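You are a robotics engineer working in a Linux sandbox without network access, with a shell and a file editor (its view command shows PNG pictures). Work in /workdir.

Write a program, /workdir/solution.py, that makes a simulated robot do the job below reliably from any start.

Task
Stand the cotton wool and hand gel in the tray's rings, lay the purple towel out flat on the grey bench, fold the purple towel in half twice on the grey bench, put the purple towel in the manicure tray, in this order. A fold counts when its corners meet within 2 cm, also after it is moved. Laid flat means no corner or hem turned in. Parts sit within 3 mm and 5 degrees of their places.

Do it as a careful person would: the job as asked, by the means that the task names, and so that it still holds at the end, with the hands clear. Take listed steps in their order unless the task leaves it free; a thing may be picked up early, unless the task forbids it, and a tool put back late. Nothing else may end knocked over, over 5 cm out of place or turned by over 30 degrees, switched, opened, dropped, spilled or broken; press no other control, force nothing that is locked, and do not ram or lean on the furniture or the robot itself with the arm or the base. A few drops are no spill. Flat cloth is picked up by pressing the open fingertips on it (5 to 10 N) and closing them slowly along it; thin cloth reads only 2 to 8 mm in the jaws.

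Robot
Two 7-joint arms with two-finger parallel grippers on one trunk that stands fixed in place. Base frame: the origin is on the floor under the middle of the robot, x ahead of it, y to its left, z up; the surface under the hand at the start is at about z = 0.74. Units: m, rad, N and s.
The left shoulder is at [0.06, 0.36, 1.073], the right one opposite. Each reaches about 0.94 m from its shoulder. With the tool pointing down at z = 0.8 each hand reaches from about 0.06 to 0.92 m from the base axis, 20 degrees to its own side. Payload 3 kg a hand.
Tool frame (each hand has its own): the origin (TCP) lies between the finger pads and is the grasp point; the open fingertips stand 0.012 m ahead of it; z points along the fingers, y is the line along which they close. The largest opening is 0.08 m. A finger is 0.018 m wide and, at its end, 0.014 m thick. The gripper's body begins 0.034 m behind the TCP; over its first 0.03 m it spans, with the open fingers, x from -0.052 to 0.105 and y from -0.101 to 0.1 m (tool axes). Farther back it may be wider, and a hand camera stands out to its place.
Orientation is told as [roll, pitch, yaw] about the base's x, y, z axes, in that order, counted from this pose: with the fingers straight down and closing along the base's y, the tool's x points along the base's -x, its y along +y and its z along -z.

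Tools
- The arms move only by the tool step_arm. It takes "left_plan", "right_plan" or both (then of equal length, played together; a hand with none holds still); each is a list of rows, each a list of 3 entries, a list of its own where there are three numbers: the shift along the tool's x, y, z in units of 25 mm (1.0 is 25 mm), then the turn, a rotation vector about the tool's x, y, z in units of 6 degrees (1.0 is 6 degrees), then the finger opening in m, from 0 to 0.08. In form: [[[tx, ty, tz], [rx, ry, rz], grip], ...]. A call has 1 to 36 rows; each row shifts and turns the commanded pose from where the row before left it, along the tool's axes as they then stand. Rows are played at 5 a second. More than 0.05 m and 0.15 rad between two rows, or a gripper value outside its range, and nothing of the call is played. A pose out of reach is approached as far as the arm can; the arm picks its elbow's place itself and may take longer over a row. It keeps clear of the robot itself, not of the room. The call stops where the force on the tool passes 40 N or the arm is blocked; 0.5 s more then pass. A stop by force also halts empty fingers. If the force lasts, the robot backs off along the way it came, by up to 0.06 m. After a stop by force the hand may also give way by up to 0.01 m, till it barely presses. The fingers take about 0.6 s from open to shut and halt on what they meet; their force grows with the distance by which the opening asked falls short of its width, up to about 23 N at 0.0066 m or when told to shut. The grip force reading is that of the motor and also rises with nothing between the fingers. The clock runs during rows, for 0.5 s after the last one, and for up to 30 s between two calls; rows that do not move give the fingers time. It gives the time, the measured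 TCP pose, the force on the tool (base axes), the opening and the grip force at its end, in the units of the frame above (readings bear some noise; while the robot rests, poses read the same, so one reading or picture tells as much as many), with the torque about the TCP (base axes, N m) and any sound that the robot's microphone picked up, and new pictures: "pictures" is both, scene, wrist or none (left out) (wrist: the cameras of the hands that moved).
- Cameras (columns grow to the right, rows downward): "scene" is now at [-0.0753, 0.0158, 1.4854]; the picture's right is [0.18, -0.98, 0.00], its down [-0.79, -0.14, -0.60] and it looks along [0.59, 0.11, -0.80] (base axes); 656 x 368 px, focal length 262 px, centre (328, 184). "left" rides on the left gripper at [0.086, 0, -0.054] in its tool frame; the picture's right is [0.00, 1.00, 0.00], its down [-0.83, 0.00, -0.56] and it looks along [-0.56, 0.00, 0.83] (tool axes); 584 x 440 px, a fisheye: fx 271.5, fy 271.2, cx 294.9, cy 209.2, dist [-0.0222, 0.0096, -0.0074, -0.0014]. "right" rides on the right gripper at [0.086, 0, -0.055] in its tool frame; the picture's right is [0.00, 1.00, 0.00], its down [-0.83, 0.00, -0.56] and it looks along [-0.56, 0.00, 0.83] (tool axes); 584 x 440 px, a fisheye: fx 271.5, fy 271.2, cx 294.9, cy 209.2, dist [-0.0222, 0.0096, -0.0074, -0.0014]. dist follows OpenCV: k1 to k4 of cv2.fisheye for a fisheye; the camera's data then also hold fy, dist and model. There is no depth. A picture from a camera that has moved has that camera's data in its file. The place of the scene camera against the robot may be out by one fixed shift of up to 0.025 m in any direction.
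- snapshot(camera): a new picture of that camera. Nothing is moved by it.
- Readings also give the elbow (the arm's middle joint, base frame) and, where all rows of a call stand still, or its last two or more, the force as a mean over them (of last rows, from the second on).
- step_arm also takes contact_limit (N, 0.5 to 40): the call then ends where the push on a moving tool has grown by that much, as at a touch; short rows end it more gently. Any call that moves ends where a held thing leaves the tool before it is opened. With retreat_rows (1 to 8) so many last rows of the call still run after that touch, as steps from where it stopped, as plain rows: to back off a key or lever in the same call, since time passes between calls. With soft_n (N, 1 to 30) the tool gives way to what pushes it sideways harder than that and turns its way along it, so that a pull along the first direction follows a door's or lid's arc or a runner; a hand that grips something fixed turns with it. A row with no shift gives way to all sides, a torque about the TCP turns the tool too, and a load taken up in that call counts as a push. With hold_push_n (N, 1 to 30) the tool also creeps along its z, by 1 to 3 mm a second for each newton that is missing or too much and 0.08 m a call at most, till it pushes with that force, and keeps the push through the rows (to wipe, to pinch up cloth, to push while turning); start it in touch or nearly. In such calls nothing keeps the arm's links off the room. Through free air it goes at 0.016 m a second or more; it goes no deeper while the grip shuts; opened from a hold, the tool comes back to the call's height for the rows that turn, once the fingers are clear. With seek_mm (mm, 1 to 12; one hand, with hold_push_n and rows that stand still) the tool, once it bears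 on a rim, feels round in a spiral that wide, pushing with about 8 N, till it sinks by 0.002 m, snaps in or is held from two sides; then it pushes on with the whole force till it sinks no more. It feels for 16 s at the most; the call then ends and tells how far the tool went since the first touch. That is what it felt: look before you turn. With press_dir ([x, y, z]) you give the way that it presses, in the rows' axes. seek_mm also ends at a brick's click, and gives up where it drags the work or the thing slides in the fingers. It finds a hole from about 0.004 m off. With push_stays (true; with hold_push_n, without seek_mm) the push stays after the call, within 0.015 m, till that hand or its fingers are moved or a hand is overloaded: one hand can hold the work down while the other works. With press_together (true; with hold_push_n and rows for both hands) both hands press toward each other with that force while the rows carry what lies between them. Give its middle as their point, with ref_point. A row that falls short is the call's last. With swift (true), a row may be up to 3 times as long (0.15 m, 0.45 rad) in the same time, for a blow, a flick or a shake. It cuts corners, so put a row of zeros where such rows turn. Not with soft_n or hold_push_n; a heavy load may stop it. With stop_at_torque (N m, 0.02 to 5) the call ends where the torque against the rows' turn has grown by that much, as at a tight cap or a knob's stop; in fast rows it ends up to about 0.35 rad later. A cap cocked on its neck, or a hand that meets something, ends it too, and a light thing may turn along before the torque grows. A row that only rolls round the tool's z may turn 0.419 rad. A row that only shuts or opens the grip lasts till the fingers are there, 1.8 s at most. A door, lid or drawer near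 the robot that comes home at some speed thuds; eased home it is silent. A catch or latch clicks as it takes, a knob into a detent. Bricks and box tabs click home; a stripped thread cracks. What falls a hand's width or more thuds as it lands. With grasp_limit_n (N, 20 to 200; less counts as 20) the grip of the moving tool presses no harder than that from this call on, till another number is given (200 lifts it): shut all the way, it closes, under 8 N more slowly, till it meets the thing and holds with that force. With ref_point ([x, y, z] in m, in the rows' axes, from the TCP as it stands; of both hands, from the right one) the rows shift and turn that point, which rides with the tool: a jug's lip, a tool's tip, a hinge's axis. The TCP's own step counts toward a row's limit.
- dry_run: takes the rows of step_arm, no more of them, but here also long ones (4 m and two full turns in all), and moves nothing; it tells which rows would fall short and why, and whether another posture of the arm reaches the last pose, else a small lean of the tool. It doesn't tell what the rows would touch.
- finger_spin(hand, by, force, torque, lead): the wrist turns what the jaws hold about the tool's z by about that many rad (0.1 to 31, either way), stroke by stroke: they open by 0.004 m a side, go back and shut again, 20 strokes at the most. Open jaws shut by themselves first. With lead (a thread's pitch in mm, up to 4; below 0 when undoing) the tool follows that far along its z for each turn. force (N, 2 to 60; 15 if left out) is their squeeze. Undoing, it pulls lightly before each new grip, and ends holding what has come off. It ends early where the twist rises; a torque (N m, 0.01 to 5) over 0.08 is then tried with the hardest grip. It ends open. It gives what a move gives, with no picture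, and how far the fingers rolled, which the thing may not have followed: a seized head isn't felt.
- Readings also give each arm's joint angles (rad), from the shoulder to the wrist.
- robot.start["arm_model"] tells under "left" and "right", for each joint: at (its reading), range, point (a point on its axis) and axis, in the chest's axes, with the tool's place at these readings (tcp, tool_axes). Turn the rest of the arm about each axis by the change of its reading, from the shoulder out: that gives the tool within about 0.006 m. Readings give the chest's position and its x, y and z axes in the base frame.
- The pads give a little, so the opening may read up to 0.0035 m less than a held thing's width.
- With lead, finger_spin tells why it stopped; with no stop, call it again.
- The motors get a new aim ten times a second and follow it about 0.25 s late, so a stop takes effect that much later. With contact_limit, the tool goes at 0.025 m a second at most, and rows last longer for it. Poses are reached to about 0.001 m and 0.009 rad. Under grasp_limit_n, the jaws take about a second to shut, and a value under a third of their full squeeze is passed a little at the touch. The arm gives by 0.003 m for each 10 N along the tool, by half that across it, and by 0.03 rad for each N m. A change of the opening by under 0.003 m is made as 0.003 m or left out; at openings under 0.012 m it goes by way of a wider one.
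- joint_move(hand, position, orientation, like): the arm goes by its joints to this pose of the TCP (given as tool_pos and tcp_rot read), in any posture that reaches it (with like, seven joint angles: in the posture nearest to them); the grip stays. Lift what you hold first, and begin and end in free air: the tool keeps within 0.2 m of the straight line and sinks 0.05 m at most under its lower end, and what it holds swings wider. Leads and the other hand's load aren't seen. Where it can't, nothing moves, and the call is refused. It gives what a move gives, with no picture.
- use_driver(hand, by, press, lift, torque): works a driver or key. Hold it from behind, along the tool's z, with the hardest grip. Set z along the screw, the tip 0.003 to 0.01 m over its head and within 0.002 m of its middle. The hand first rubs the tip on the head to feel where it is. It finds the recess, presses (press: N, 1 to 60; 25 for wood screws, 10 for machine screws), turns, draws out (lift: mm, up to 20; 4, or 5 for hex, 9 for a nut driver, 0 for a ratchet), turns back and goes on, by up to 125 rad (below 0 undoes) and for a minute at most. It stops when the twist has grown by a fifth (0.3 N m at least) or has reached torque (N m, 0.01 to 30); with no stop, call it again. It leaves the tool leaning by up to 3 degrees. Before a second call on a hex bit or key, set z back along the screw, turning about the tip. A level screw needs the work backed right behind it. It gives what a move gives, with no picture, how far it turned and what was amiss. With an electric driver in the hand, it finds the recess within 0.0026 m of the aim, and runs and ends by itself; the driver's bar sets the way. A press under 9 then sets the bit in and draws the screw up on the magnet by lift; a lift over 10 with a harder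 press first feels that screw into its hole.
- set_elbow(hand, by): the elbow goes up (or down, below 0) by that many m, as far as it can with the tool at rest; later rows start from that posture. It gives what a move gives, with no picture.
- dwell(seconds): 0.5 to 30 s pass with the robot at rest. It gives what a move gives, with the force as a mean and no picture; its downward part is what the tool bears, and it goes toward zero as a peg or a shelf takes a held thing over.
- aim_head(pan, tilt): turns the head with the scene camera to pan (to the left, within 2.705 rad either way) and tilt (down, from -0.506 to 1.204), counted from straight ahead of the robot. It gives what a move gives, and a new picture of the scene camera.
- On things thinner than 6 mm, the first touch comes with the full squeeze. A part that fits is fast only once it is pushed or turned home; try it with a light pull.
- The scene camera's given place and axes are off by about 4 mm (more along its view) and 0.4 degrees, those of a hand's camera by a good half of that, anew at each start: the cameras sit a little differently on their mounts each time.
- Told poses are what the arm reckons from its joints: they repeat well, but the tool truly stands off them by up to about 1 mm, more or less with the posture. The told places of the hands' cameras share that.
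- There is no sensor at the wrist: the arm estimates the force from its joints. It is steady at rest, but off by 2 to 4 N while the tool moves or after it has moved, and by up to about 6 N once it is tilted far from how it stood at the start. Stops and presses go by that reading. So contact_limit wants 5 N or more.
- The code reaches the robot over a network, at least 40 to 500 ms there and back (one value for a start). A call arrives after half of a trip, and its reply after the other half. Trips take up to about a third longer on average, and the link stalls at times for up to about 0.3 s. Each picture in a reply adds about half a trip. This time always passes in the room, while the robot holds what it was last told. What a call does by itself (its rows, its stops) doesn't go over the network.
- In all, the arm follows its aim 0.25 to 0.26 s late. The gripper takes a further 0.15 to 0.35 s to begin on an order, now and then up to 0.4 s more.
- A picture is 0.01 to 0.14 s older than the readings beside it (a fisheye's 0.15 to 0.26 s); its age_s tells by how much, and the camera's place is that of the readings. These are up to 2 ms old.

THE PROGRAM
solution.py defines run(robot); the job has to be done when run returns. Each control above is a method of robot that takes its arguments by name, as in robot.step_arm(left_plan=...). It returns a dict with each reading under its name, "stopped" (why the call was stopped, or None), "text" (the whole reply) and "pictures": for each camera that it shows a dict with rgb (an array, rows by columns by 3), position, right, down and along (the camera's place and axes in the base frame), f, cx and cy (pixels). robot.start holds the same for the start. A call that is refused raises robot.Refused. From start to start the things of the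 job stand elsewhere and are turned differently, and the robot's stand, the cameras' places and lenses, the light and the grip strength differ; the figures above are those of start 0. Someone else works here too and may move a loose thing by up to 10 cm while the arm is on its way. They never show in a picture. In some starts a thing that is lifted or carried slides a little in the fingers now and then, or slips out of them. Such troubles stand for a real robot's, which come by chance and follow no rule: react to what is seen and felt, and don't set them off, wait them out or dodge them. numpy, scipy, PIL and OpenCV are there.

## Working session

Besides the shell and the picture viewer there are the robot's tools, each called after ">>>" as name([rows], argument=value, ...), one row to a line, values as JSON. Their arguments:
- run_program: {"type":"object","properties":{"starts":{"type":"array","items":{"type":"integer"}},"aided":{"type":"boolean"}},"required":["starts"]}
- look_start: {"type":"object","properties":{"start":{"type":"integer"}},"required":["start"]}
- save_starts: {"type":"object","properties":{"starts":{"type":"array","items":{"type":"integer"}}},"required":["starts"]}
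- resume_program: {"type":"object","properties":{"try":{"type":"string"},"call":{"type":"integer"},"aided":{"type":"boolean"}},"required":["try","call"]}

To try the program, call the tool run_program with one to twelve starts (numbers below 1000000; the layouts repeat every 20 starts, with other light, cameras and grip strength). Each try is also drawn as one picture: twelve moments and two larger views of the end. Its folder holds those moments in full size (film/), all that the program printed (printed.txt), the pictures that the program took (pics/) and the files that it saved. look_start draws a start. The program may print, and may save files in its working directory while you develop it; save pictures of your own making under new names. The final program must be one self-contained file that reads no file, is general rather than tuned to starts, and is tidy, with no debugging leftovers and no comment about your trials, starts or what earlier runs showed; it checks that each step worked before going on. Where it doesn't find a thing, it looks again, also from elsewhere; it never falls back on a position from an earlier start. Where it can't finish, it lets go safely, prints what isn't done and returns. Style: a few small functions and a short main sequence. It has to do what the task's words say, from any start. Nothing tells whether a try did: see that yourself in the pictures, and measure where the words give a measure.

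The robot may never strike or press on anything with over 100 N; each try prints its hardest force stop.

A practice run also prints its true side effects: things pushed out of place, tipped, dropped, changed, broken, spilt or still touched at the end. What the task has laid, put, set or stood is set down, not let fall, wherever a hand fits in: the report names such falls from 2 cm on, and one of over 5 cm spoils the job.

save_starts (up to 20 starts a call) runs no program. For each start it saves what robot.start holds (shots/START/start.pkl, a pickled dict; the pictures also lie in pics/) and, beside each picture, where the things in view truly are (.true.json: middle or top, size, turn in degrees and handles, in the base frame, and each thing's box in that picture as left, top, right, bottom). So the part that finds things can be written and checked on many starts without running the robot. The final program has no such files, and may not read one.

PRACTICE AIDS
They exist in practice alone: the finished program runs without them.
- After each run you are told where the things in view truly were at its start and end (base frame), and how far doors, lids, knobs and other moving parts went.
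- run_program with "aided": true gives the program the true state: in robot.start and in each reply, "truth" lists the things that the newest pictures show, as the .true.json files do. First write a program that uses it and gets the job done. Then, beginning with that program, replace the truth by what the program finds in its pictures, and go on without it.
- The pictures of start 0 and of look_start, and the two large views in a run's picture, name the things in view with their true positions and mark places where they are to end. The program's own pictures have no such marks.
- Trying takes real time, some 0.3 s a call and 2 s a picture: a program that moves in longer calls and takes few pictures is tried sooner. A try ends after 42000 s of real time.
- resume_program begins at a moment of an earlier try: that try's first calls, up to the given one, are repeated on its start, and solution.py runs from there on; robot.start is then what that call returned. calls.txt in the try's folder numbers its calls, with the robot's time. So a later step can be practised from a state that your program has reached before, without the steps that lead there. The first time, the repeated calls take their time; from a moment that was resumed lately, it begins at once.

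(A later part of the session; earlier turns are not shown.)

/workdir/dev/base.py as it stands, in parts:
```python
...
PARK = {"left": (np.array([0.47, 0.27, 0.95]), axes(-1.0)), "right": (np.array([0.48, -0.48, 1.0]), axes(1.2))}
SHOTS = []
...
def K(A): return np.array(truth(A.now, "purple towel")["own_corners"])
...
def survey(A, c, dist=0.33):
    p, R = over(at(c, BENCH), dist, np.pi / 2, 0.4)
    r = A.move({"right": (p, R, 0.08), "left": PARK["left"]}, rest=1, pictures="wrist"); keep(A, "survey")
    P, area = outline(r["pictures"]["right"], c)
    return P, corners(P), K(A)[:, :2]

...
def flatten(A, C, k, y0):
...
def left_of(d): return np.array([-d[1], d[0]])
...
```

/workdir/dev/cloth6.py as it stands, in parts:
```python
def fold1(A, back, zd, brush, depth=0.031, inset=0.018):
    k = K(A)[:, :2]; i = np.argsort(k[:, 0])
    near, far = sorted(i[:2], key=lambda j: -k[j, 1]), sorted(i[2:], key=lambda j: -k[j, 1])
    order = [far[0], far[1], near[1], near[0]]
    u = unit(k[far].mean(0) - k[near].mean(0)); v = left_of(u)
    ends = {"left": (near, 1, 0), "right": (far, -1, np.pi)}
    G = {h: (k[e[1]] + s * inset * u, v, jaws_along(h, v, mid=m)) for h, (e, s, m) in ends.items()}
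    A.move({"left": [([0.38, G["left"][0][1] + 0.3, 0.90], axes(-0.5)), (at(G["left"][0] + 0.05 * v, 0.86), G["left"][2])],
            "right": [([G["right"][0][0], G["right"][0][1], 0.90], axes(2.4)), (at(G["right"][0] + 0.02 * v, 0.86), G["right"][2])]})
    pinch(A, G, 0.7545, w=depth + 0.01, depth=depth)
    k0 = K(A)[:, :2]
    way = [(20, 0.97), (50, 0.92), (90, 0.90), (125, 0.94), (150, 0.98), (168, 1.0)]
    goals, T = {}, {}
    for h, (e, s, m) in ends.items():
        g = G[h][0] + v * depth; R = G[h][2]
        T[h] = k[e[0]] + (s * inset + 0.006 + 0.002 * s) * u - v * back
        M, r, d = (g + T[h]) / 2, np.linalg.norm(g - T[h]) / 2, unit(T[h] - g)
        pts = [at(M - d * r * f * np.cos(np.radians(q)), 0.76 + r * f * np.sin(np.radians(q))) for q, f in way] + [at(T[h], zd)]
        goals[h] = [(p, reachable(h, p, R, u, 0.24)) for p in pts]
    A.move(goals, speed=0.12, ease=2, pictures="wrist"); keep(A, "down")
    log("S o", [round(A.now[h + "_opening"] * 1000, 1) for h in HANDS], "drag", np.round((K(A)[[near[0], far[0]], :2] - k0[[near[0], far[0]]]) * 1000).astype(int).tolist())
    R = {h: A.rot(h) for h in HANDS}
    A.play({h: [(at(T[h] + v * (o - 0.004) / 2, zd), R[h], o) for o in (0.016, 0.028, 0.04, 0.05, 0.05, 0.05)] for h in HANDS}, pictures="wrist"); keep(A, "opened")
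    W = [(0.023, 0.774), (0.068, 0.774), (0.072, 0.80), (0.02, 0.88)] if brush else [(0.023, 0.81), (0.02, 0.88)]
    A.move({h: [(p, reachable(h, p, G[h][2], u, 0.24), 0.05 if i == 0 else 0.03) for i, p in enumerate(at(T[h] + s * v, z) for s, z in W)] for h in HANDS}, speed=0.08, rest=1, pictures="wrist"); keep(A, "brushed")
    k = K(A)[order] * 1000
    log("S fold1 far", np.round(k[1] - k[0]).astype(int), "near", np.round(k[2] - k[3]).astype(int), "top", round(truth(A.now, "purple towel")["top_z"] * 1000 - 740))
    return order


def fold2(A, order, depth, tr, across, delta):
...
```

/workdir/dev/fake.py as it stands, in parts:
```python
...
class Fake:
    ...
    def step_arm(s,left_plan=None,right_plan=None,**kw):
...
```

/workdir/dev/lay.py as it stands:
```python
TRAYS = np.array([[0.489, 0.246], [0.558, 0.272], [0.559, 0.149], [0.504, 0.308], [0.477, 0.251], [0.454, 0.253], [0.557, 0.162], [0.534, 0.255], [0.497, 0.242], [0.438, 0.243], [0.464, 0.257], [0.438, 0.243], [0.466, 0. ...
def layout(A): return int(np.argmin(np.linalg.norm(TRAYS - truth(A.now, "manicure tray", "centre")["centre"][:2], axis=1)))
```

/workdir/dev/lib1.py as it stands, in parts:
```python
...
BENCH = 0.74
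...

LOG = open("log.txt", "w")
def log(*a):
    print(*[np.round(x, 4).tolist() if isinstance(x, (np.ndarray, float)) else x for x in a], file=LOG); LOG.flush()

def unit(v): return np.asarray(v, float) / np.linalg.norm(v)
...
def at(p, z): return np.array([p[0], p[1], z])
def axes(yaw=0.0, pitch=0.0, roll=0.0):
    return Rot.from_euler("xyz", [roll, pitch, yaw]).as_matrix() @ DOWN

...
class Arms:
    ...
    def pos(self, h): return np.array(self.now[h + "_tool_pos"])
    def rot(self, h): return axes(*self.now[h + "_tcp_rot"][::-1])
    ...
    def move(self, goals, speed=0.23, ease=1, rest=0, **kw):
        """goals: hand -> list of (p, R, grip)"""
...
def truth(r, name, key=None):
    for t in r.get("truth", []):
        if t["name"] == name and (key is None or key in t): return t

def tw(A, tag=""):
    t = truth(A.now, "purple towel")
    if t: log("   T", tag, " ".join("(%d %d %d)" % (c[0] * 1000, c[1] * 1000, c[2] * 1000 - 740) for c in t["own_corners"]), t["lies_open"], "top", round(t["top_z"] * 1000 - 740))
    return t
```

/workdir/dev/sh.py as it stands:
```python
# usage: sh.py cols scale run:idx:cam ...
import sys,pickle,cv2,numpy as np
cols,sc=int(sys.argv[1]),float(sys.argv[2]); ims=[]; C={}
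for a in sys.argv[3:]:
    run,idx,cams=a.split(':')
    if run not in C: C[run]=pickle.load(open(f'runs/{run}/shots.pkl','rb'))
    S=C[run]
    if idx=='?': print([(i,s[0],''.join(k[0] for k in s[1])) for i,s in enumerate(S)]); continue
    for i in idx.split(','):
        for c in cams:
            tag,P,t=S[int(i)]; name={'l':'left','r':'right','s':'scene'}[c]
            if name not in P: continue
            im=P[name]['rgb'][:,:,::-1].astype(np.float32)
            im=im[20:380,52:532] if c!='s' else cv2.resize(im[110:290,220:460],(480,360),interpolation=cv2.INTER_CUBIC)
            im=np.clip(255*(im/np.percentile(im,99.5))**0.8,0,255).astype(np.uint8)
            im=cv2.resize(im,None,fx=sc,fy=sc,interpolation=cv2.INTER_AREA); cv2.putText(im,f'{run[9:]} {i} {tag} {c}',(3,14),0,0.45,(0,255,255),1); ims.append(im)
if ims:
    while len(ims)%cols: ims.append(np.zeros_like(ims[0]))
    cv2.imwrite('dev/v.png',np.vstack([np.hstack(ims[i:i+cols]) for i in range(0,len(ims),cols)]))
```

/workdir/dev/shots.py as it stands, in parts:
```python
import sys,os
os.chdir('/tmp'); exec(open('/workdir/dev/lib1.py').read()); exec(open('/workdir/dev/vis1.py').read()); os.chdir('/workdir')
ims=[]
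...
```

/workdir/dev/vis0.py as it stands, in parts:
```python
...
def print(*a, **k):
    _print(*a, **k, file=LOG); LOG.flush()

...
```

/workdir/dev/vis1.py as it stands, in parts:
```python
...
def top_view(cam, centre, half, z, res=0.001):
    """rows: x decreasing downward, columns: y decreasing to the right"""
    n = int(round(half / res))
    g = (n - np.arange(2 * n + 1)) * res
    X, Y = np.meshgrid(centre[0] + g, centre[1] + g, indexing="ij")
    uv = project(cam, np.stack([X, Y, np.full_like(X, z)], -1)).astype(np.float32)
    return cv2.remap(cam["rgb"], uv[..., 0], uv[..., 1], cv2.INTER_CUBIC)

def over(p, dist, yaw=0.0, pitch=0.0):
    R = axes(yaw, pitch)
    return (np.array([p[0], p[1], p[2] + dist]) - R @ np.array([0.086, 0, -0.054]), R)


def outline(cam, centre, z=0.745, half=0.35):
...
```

```bash
cd /workdir && cat > dev/t3.py <<'E'
import sys,glob,pickle,numpy as np,cv2
exec(open('dev/lib1.py').read().replace('open("log.txt", "w")','sys.stdout')); exec(open('dev/vis1.py').read())
rows=[]
for d in sorted(sum([glob.glob(f'runs/{r}_*') for r in sys.argv[1:]],[])):
    S=pickle.load(open(d+'/shots.pkl','rb'))
    if len(S)<8: continue
    kb=np.array(S[6][2]['own_corners']); u=unit((kb[2]-kb[1])[:2]); v=np.array([-u[1],u[0]])
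    s=d[5:8]+d[-3:]
    for h,top,bot,sg in (('left',0,1,1),('right',3,2,-1)):
        w=[]
        for i in (4,5,6):
            k=np.array(S[i][2]['own_corners']); c=k[bot,:2]
            P,_=outline(S[i][1][h],c-v*0.07,0.752,0.12)
            a=(P-c)@u*sg; m=(a>0.01)&(a<0.035)
            w.append(-((P-c)@v)[m].min()*1000)
        off=(kb[top,:2]-kb[bot,:2])@v*1000
        s+='  %s W %.0f %.0f %.0f off %3.0f z%2.0f'%(h[0],*w,off,kb[top,2]*1000-740); rows.append([sg,*w,off])
    print(s)
R=np.array(rows)
for sg in (1,-1):
    r=R[R[:,0]==sg]
    for j in (1,2,3):
        p=np.polyfit(r[:,j],r[:,4],1); print(sg,j,'slope %.2f zero %.1f resid %.1f of %.1f'%(p[0],-p[1]/p[0],np.std(r[:,4]-np.polyval(p,r[:,j])),np.std(r[:,4])))
E
python3 dev/t3.py 020 021 2>&1 | tail -30
```

```text
020121  l W 134 135 129 off  14 z 3  r W 127 123 131 off  -2 z24
020123  l W 145 147 134 off  -0 z13  r W 123 126 134 off -12 z20
020130  l W 129 139 133 off   4 z 8  r W 135 145 138 off -17 z21
020133  l W 121 122 121 off  19 z 4  r W 124 123 132 off   0 z21
020134  l W 116 115 119 off  21 z 3  r W 133 135 137 off  -9 z12
020136  l W 148 149 139 off -13 z13  r W 117 115 128 off  -1 z20
021141  l W 135 140 132 off   6 z 8  r W 119 121 128 off -10 z23
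021143  l W 137 140 133 off   6 z 6  r W 129 130 133 off -19 z18
021144  l W 125 136 127 off -13 z23  r W 128 119 130 off  -5 z22
021146  l W 138 140 138 off -17 z12  r W 147 153 148 off -31 z21
021147  l W 120 125 128 off  -2 z 9  r W 136 137 134 off -16 z21
021148  l W 144 150 145 off -20 z12  r W 135 139 139 off -15 z22
021149  l W 152 160 144 off -20 z 9  r W 145 149 147 off -26 z20
021154  l W 118 121 124 off   0 z 9  r W 137 137 135 off -14 z18
1 1 slope -0.72 zero 131.4 resid 10.6 of 13.4
1 2 slope -0.79 zero 135.8 resid 9.4 of 13.4
1 3 slope -1.40 zero 131.1 resid 8.2 of 13.4
-1 1 slope -0.85 zero 116.1 resid 5.0 of 8.8
-1 2 slope -0.68 zero 113.7 resid 4.1 of 8.8
-1 3 slope -1.26 zero 125.2 resid 4.7 of 8.8
```

```bash
cd /workdir && python3 dev/sh.py 4 0.7 021_start141:3,4,5,6:l 021_start144:3,4,5,6:l 021_start146:3,4,5,6:l 021_start148:3,4,5,6:l  021_start146:3,4,5,6:r 2>/dev/null
```

```text
(no output)
```

View /workdir/dev/v.png

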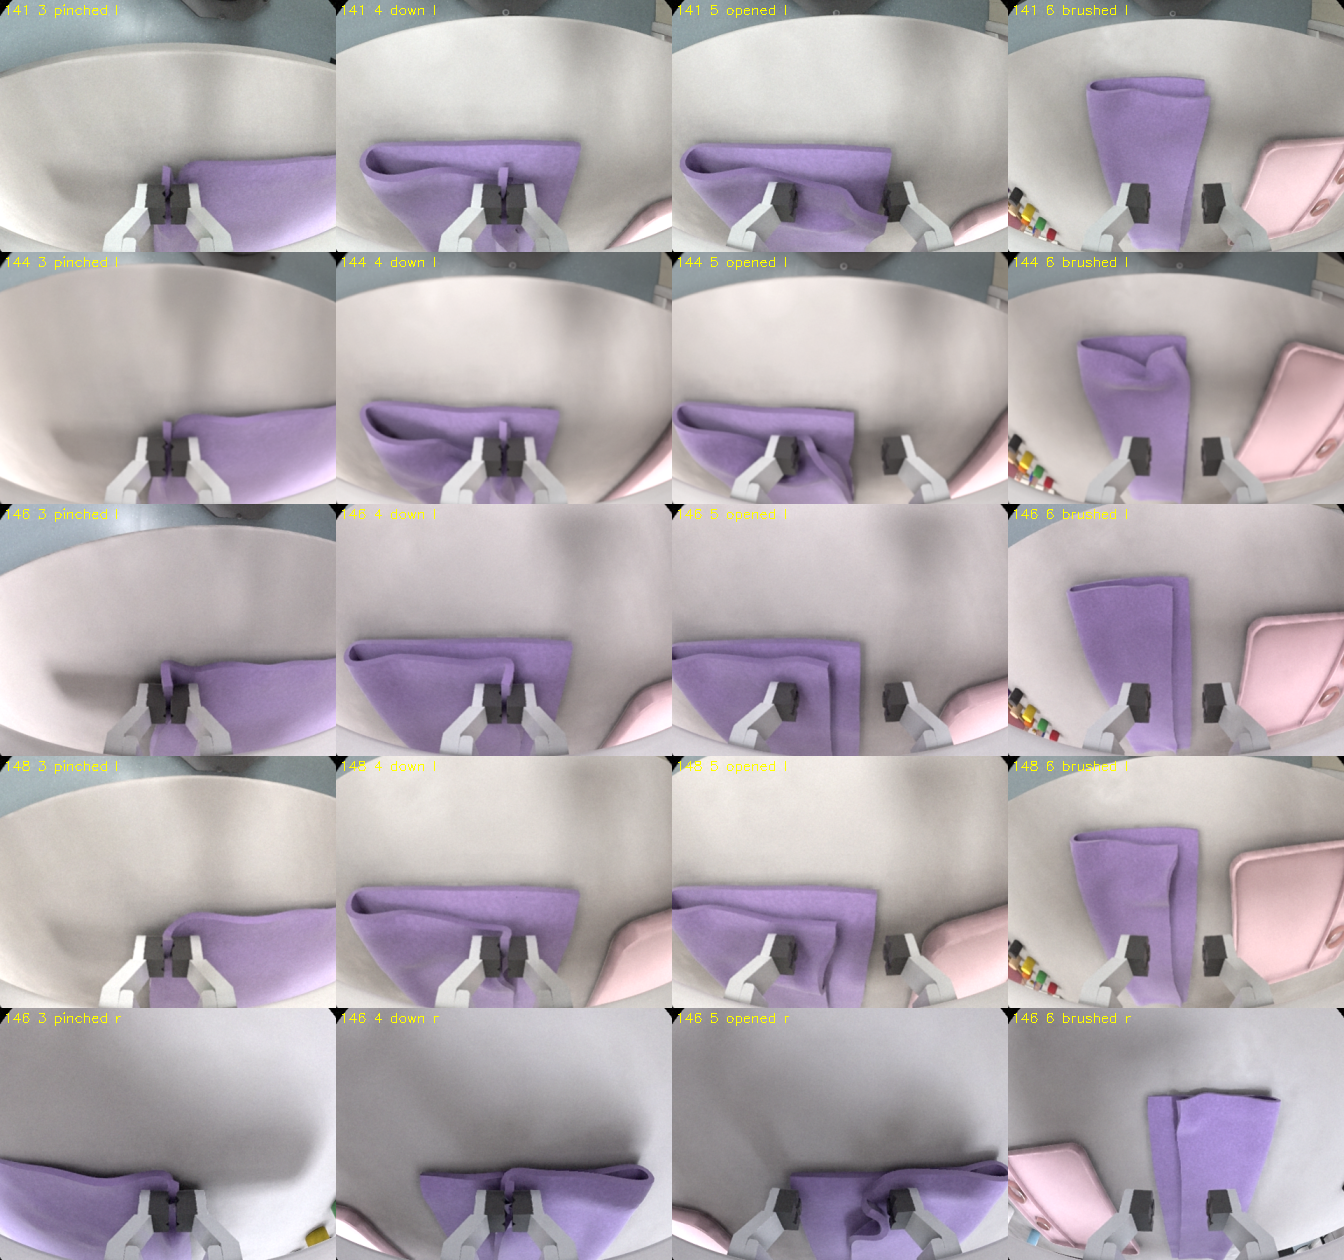

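```bash
cd /workdir
cat dev/e3.py; python3 - <<'E'
import pickle,numpy as np,cv2
ims=[]
for st in (22,25):
    D=pickle.load(open(f'runs/004_start{st}/data.pkl','rb'))
    print(type(D), len(D), list(D.keys()) if isinstance(D,dict) else [list(d['pictures'].keys()) for d in D])
E
cat shots/1/pics/*scene.true.json | head -c 1500
```

```text
def over(p, dist, yaw=0.0, pitch=0.0):
    R = axes(yaw, pitch)
    return (np.array([p[0], p[1], p[2] + dist]) - R @ np.array([0.086, 0, -0.054]), R)

def run(robot):
    A = Arms(robot)
    D = [dict(robot.start)]
    t0 = time.time()
    tw_ = truth(robot.start, "purple towel"); tr = truth(robot.start, "manicure tray", "centre")
    jar = np.array(truth(robot.start, "cotton wool jar")["centre"]); gel = np.array(truth(robot.start, "hand gel bottle")["centre"])
    c = np.array(tw_["centre"]); t = np.array(tr["centre"]); a = np.radians(tr["yaw"])
    ring = t - 0.098 * np.array([np.cos(a), np.sin(a), 0])
    D.append(A.go(left=over([t[0], t[1] + 0.08, 0.74], 0.36, 0, 0.4), right=over([c[0]-0.03, c[1] - 0.04, 0.74], 0.28, 0, 0.4), step=0.048, hold=1, pictures="wrist"))
    D.append(A.go(left=over(ring, 0.19, 0, 0.3), step=0.048, hold=1, pictures="wrist"))
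    D.append(A.go(left=over((jar + gel) / 2, 0.22, 0, 0.3), step=0.048, hold=1, pictures="wrist"))
    pickle.dump(D, open("data.pkl", "wb"))
    print("wall", time.time() - t0)
<class 'list'> 4 [['scene', 'right', 'left'], ['right', 'left'], ['left'], ['left']]
<class 'list'> 4 [['scene', 'right', 'left'], ['right', 'left'], ['left'], ['left']]
{"time_s": 0.0, "things": [{"name": "manicure tray", "centre": [0.558, 0.272, 0.75], "size": [0.29, 0.33, 0.02], "yaw": -90.0, "tilt": 0, "foot_top_z": [0.74, 0.76], "box": [247, 142, 338, 215]}, {"name": "cotton wool jar", "centre": [0.533, 0.51, 0.774], "size": [0.052, 0.052, 0.068], "yaw": -100.0, "tilt": 0, "foot_top_z": [0.74, 0.808], "box": [227, 156, 245, 176]}, {"name": "hand gel bottle", "centre": [0.43, 0.478, 0.784], "size": [0.034, 0.034, 0.088], "yaw": -105.0, "tilt": 0, "foot_top_z": [0.74, 0.828], "box": [225, 176, 240, 196]}, {"name": "purple towel", "centre": [0.51, -0.133, 0.76], "corners": [[0.393, -0.087, 0.744], [0.455, -0.313, 0.753], [0.624, -0.148, 0.756], [0.517, -0.016, 0.748]], "top_z": 0.802, "own_corners": [[0.564, -0.098, 0.743], [0.498, -0.03, 0.743], [0.402, -0.053, 0.745], [0.455, -0.313, 0.753]], "lies_open": 0.35, "box": [366, 177, 452, 232]}, {"name": "grey bench", "top": [0.647, -0.31, 0.74], "size": [2.06, 0.782], "yaw": 90.0}, {"name": "manicure tray", "top": [0.559, 0.228, 0.744], "size": [0.192, 0.32], "yaw": 90.0}, {"name": "yellow powder jar", "centre": [0.611, -0.39, 0.761], "size": [0.03, 0.03, 0.042], "yaw": -90.0, "tilt": 0, "foot_top_z": [0.74, 0.782], "box": [463, 183, 476, 195]}, {"name": "green lacquer bottle", "centre": [0.676, -0.39, 0.774], "size": [0.03, 0.03, 0.068], "yaw": -90.0, "tilt": 0, "foot_top_z": [0.74, 0.808], "box": [461, 167, 475, 183]}, {"name": "black powder jar",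 "centre": [0.546, -0.39, 0.761], "size": [0
```

```bash
cd /workdir && python3 - <<'E'
import pickle,numpy as np,cv2
ims=[]
for st in (22,25):
    D=pickle.load(open(f'runs/004_start{st}/data.pkl','rb'))
    ims.append(np.hstack([D[i]['pictures']['left']['rgb'][:,:,::-1] for i in (1,2,3)]))
cv2.imwrite('dev/v.png',np.vstack(ims))
E
```

```text
(no output)
```

View /workdir/dev/v.png

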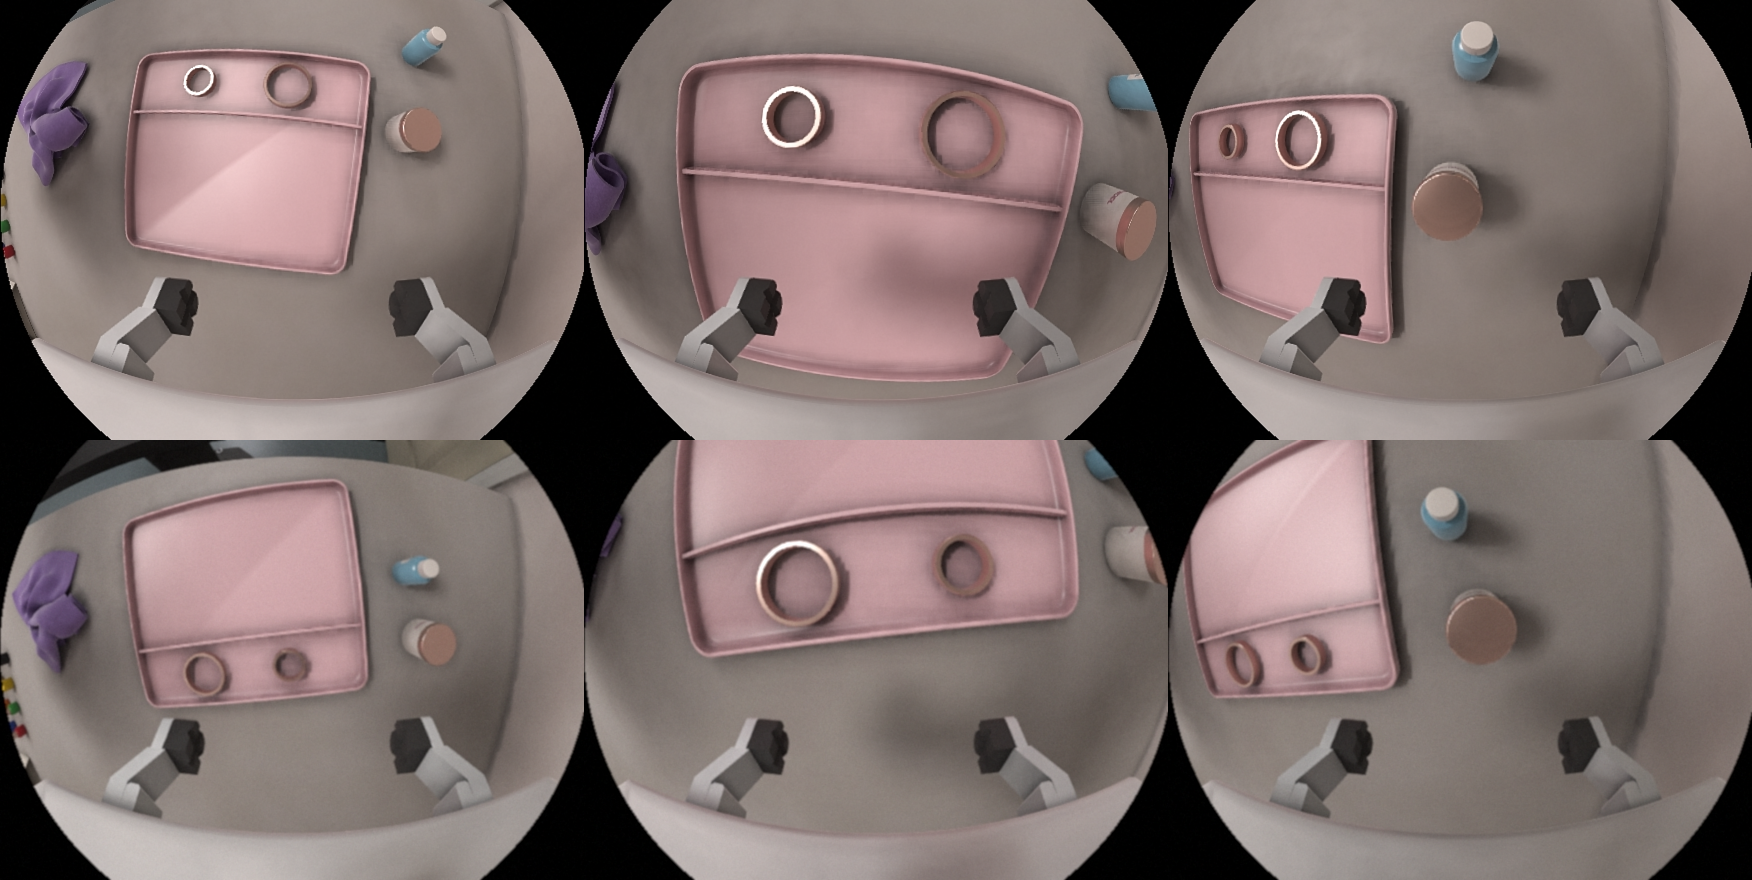

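View /workdir/start0/pics/000_scene.png

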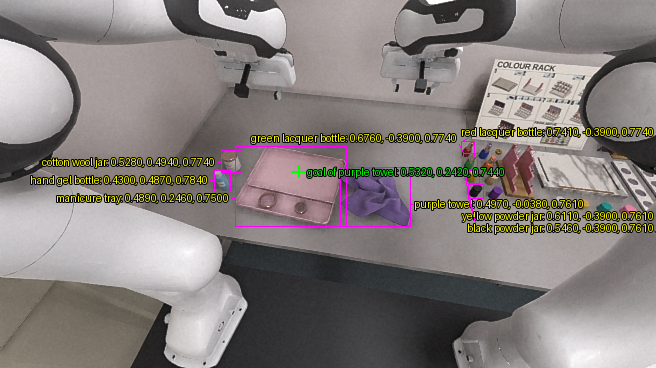

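```bash
cd /workdir && cat > dev/vis2.py <<'E'

def circle_votes(cam, centre, z, radii, reach, res):
    """For each radius, a map of how much of a circle's edge shows around each place within reach."""
    pad = int(max(radii) / res) + 2
    n = int(round(reach / res))
    im = np.log(cv2.GaussianBlur(top_view(cam, centre, (n + pad) * res, z, res).astype(np.float32), (0, 0), 1.2) + 10)
    rows, cols = np.gradient(im, axis=(0, 1))
    votes = np.zeros((len(radii), 2 * n + 1, 2 * n + 1), np.float32)
    for a in np.arange(24) * np.pi / 24:
        across = np.linalg.norm(rows * np.cos(a) + cols * np.sin(a), axis=2)
        along = np.linalg.norm(cols * np.cos(a) - rows * np.sin(a), axis=2)
        edge = ((across - along) / (across + along + 0.04)).astype(np.float32)
        for k, r in enumerate(radii):
            for s in (r / res, -r / res):
                votes[k] += cv2.getRectSubPix(edge, (2 * n + 1, 2 * n + 1), (n + pad + s * np.sin(a), n + pad + s * np.cos(a))) / 48
    return votes

def peak(score, centre, res):
    i, j = np.unravel_index(np.argmax(score[1:-1, 1:-1]), np.subtract(score.shape, 2))
    near = score[i:i + 3, j:j + 3]
    shift = [(a - c) / (2 * (a - 2 * b + c) - 1e-9) for a, b, c in (near[:, 1], near[1])]
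    return centre[:2] + (len(score) // 2 - 1 - np.array([i, j]) - np.clip(shift, -1, 1)) * res, score[i + 1, j + 1]
E
cat > dev/t4.py <<'E'
import sys,glob,pickle,numpy as np,cv2,time
exec(open('dev/lib1.py').read().replace('open("log.txt", "w")','sys.stdout')); exec(open('dev/vis1.py').read()); exec(open('dev/vis2.py').read())
for st in (22,23,25,26):
    D=pickle.load(open(f'runs/004_start{st}/data.pkl','rb'))
    tr=truth(D[0],'manicure tray','centre'); t=np.array(tr['centre'][:2]); a=np.radians(tr['yaw']); ex=np.array([np.cos(a),np.sin(a)]); ey=np.array([-ex[1],ex[0]])
    cam=D[2]['pictures']['left']
    for name,y,R in (('big',0.06,np.arange(0.022,0.035,0.0005)),('small',-0.06,np.arange(0.014,0.026,0.0005))):
        for z in (0.756,0.760,0.764):
            g=t-0.098*ex+y*ey
            V=circle_votes(cam,g,z,R,0.015,0.0005)
            S=(np.maximum(V,0)**2).sum(0); p,s=peak(S,g,0.0005); i,j=np.unravel_index(S.argmax(),S.shape)
            prof=V[:,i,j]; pk=[(round(R[k]*1000,1),round(float(prof[k]),2)) for k in range(1,len(R)-1) if prof[k]>prof[k-1] and prof[k]>prof[k+1] and prof[k]>0.2]
            if z==0.76: print(st,name,z,np.round([(p-t)@ex*1000,(p-t)@ey*1000],1),round(float(s),2),pk)
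    cam=D[3]['pictures']['left']
    for name,R in (('cotton wool jar',np.arange(0.02,0.03,0.0005)),('hand gel bottle',np.arange(0.008,0.018,0.0005))):
        o=truth(D[0],name); g=np.array(o['centre'][:2]); z=o['foot_top_z'][1]
        V=circle_votes(cam,g,z,R,0.015,0.0005)
        S=(np.maximum(V,0)**2).sum(0); p,s=peak(S,g,0.0005); i,j=np.unravel_index(S.argmax(),S.shape)
        prof=V[:,i,j]; pk=[(round(R[k]*1000,1),round(float(prof[k]),2)) for k in range(1,len(R)-1) if prof[k]>prof[k-1] and prof[k]>prof[k+1] and prof[k]>0.2]
        print(st,name,np.round((p-g)*1000,1),round(float(s),2),pk)
E
python3 dev/t4.py
```

```text
22 big 0.76 [-100.2   61.7] 2.65 [(np.float64(23.0), 0.41), (np.float64(28.5), 0.43), (np.float64(32.0), 0.29)]
22 small 0.76 [-101.   -59.6] 6.12 [(np.float64(15.0), 0.25), (np.float64(17.5), 0.77), (np.float64(21.5), 0.77)]
22 cotton wool jar [-2.9 -1.3] 1.19 [(np.float64(27.0), 0.46)]
22 hand gel bottle [-1.6 -1.2] 1.9 [(np.float64(10.0), 0.68)]
23 big 0.76 [-106.9   56. ] 2.82 [(np.float64(22.5), 0.32), (np.float64(25.5), 0.41), (np.float64(28.0), 0.25), (np.float64(30.5), 0.39), (np.float64(31.5), 0.39)]
23 small 0.76 [-106.1  -57.3] 2.89 [(np.float64(15.0), 0.42), (np.float64(22.0), 0.45)]
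23 cotton wool jar [-2.6  0.7] 1.16 [(np.float64(24.0), 0.23), (np.float64(27.0), 0.42)]
23 hand gel bottle [-2.   0.9] 2.43 [(np.float64(10.0), 0.72), (np.float64(13.5), 0.22)]
25 big 0.76 [-101.5   56.9] 5.96 [(np.float64(26.0), 0.71), (np.float64(30.0), 0.7)]
25 small 0.76 [-102.3  -61. ] 2.83 [(np.float64(14.5), 0.34), (np.float64(19.5), 0.43), (np.float64(22.0), 0.45)]
25 cotton wool jar [-0.1  0.3] 1.31 [(np.float64(23.5), 0.29), (np.float64(25.5), 0.48)]
25 hand gel bottle [2.  0.1] 2.48 [(np.float64(10.0), 0.67)]
26 big 0.76 [-102.   55.] 3.25 [(np.float64(28.5), 0.57), (np.float64(32.5), 0.38)]
26 small 0.76 [-102.9  -57.7] 3.38 [(np.float64(21.0), 0.44), (np.float64(24.0), 0.43)]
26 cotton wool jar [-4.4 -0.6] 1.29 [(np.float64(23.5), 0.26), (np.float64(27.0), 0.48)]
26 hand gel bottle [-4.1 -0.5] 1.99 [(np.float64(10.0), 0.69)]
```

```bash
cd /workdir && cat > dev/stand1.py <<'E'

def snap(A, tag):
    SHOTS.append((tag, A.now["pictures"], A.now.get("truth"), {k: v for k, v in A.now.items() if k.startswith("left")})); pickle.dump(SHOTS, open("shots.pkl", "wb"))

def where(A, name):
    t = truth(A.now, name, "centre")
    return "none" if t is None else "%d %d %d tilt %s" % (*np.round(np.array(t["centre"]) * 1000), t["tilt"])

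def spot(A, guess, z, radii, yaw, tag):
    p, R = over(at(guess, z), 0.17, yaw, 0.2)
    up = at(A.pos("left"), max(A.pos("left")[2], 0.86))
    cam = A.move({"left": [(up, None, 0.08), (p, R)]}, rest=2, pictures="wrist")["pictures"]["left"]; snap(A, tag)
    V = circle_votes(cam, guess, z, radii, 0.015, 0.0005)
    q, s = peak((np.maximum(V, 0) ** 2).sum(0), guess, 0.0005)
    log("J", tag, np.round((q - guess) * 1000, 1), "%.1f" % s)
    return q

def grasp(A, p, z, R, top):
    A.move({"left": (at(p, top + 0.03), R, 0.08)}, rest=1, pictures="wrist"); snap(A, "hover")
    A.move({"left": (at(p, z), R, 0.08)}, speed=0.08, contact_limit=10)
    A.move({"left": (at(p, z), R, 0.0)}, rest=3, pictures="wrist"); snap(A, "held")
    log("J held o %.1f" % (A.now["left_opening"] * 1000), "err", np.round((A.pos("left") - at(p, z)) * 1000, 1))

def stand(A, name, p, q, z, R, top, nudge):
    grasp(A, p, z, R, top)
    foot = A.rot("left").T @ (at(p, BENCH) - A.pos("left")); foot[1] = 0
    q = q + nudge
    def pose(xy, h): return at(xy, h) - R @ foot, R
    A.move({"left": [pose(p, 0.772), pose(q, 0.772)]}, speed=0.12, ease=2, rest=1, pictures="wrist"); snap(A, "carried")
    log("J carried", where(A, name), "o %.1f" % (A.now["left_opening"] * 1000))
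    A.move({"left": pose(q, 0.765)}, speed=0.03, rest=1)
    e = A.pos("left") + A.rot("left") @ foot - at(q, 0.765)
    A.move({"left": pose(q, 0.7435)}, speed=0.025, contact_limit=7, pictures="wrist"); snap(A, "lowered")
    f = A.pos("left") + A.rot("left") @ foot
    log("J err", np.round(e * 1000, 1), "foot", np.round((f - at(q, BENCH)) * 1000, 1), "F", A.now["left_wrist_force"], "T", A.now["left_wrist_torque"], where(A, name))
    if f[2] > 0.748:
        t = A.now["t"]
        A.now = A.robot.step_arm(left_plan=[[[0, 0, 0], [0, 0, 0], 0.0]] * 3, hold_push_n=8, seek_mm=4)
        f = A.pos("left") + A.rot("left") @ foot
        log("J seek %.0fs" % (A.now["t"] - t), np.round((f - at(q, BENCH)) * 1000, 1), str(A.now["stopped"])[:150], where(A, name))
    w = A.now["left_opening"] + 0.02
    A.move({"left": (None, None, w)}, rest=2)
    A.move({"left": (at(A.pos("left"), 0.87), R)}, speed=0.1, rest=1, pictures="wrist"); snap(A, "stood")
    log("J end", where(A, name), "tray", where(A, "manicure tray"))

def things(A, nudge):
    tr = truth(A.now, "manicure tray", "centre"); t = np.array(tr["centre"][:2]); a = np.radians(tr["yaw"]); ex = np.array([np.cos(a), np.sin(a)])
    jar, gel = (np.array(truth(A.now, n)["centre"][:2]) for n in ("cotton wool jar", "hand gel bottle"))
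    A.move({"left": over([t[0], t[1] + 0.1, BENCH], 0.38, 0, 0.4), "right": PARK["right"]}, rest=1, pictures="both"); snap(A, "overview")
    d = unit(jar - gel); yaw = np.arctan2(d[1], d[0]); R = axes(yaw)
    RJ, RG = np.arange(0.022, 0.03, 0.0005), np.arange(0.008, 0.018, 0.0005)
    p = spot(A, jar, 0.808, RJ, yaw, "jar")
    grasp(A, p, 0.801, R, 0.808); g, S = A.pos("left"), A.rot("left")
    A.move({"left": (None, None, 0.08)}, rest=2)
    p = spot(A, jar, 0.808, RJ, yaw, "jar2")
    bias = S[:2, 1] * ((p - (g - S[:, 2] * 0.007)[:2]) @ S[:2, 1]); log("J bias %.1f" % (bias @ S[:2, 1] * 1000))
    q = spot(A, t - 0.101 * ex + 0.058 * left_of(ex), 0.758, np.arange(0.022, 0.034, 0.0005), yaw, "big")
    A.move({"left": (at(p, 0.86), R)})
    stand(A, "cotton wool jar", p - bias, q - bias, 0.801, R, 0.808, nudge[0] * d)
    q = spot(A, t - 0.101 * ex - 0.058 * left_of(ex), 0.758, np.arange(0.014, 0.025, 0.0005), yaw, "small")
    p = spot(A, gel, 0.828, RG, yaw, "gel")
    stand(A, "hand gel bottle", p - bias, q - bias, 0.801, R, 0.828, nudge[1] * left_of(d))
E
cat > dev/e15.py <<'E'

PAR = {1: (0.038, 0.766, 0, 0), 3: (0.042, 0.766, 0, 0), 4: (0.038, 0.769, 0, 0.002), 8: (0.042, 0.769, 0.002, 0), 9: (0.038, 0.766, 0, 0),
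       6: (0.042, 0.766, 0.003, 0), 17: (0.038, 0.769, 0, 0.003), 0: (0.042, 0.769, 0, 0), 5: (0.038, 0.769, 0, 0), 2: (0.042, 0.766, 0, 0)}
def run(robot):
    A = Arms(robot); t0 = time.time(); lay = layout(A); par = PAR[lay]
    c = np.array(tw(A)["centre"]); off = truth(A.now, "grey bench")["top"][1] + 0.31; y0 = off - 0.115
    comp = truth(A.now, "manicure tray", "top")
    try:
        things(A, par[2:]); pickle.dump(SHOTS, open("things.pkl", "wb")); SHOTS.clear()
        P, C, k = survey(A, c + [-0.03, -0.04, 0], 0.28)
        flatten(A, C, k, y0)
        if truth(A.now, "purple towel")["lies_open"] < 0.95: return
        log("== fold1"); log("S", par)
        order = fold1(A, {"left": 0.046, "right": 0.036}, par[1], 1, par[0]); log("== fold2")
        if np.linalg.norm(K(A)[order[2]] - K(A)[order[3]]) > 0.05: return
        u = fold2(A, order, 0.036, 0, 0.045, -0.008)
    except Short: pass
    log("wall", time.time() - t0)
E
sed -i 's/u - v \* back$/u - v * back[h]/; s/W = \[(0.023, 0.774), (0.068, 0.774)/W = [(0.023, 0.773), (0.068, 0.773)/' dev/cloth6.py; grep -n "back" dev/cloth6.py
cat dev/lib1.py dev/vis1.py dev/vis2.py dev/lay.py dev/base.py dev/cloth6.py dev/stand1.py dev/e15.py > solution.py
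cat > /tmp/f.py <<'E'
exec(open('/workdir/dev/fake.py').read())
for n in ns['PAR']:
    R=Fake(n); A=ns['Arms'](R); print('layout',n)
    ns['snap']=lambda *a:None; ns['peak']=lambda s,g,r:(g,1.)
    ns['things'](A,(0,0))
E
python3 /tmp/f.py
```

```text
1:def fold1(A, back, zd, brush, depth=0.031, inset=0.018):
16:        T[h] = k[e[0]] + (s * inset + 0.006 + 0.002 * s) * u - v * back[h]
layout 1
layout 3
layout 4
layout 8
layout 9
layout 6
layout 17
layout 0
layout 5
layout 2
```

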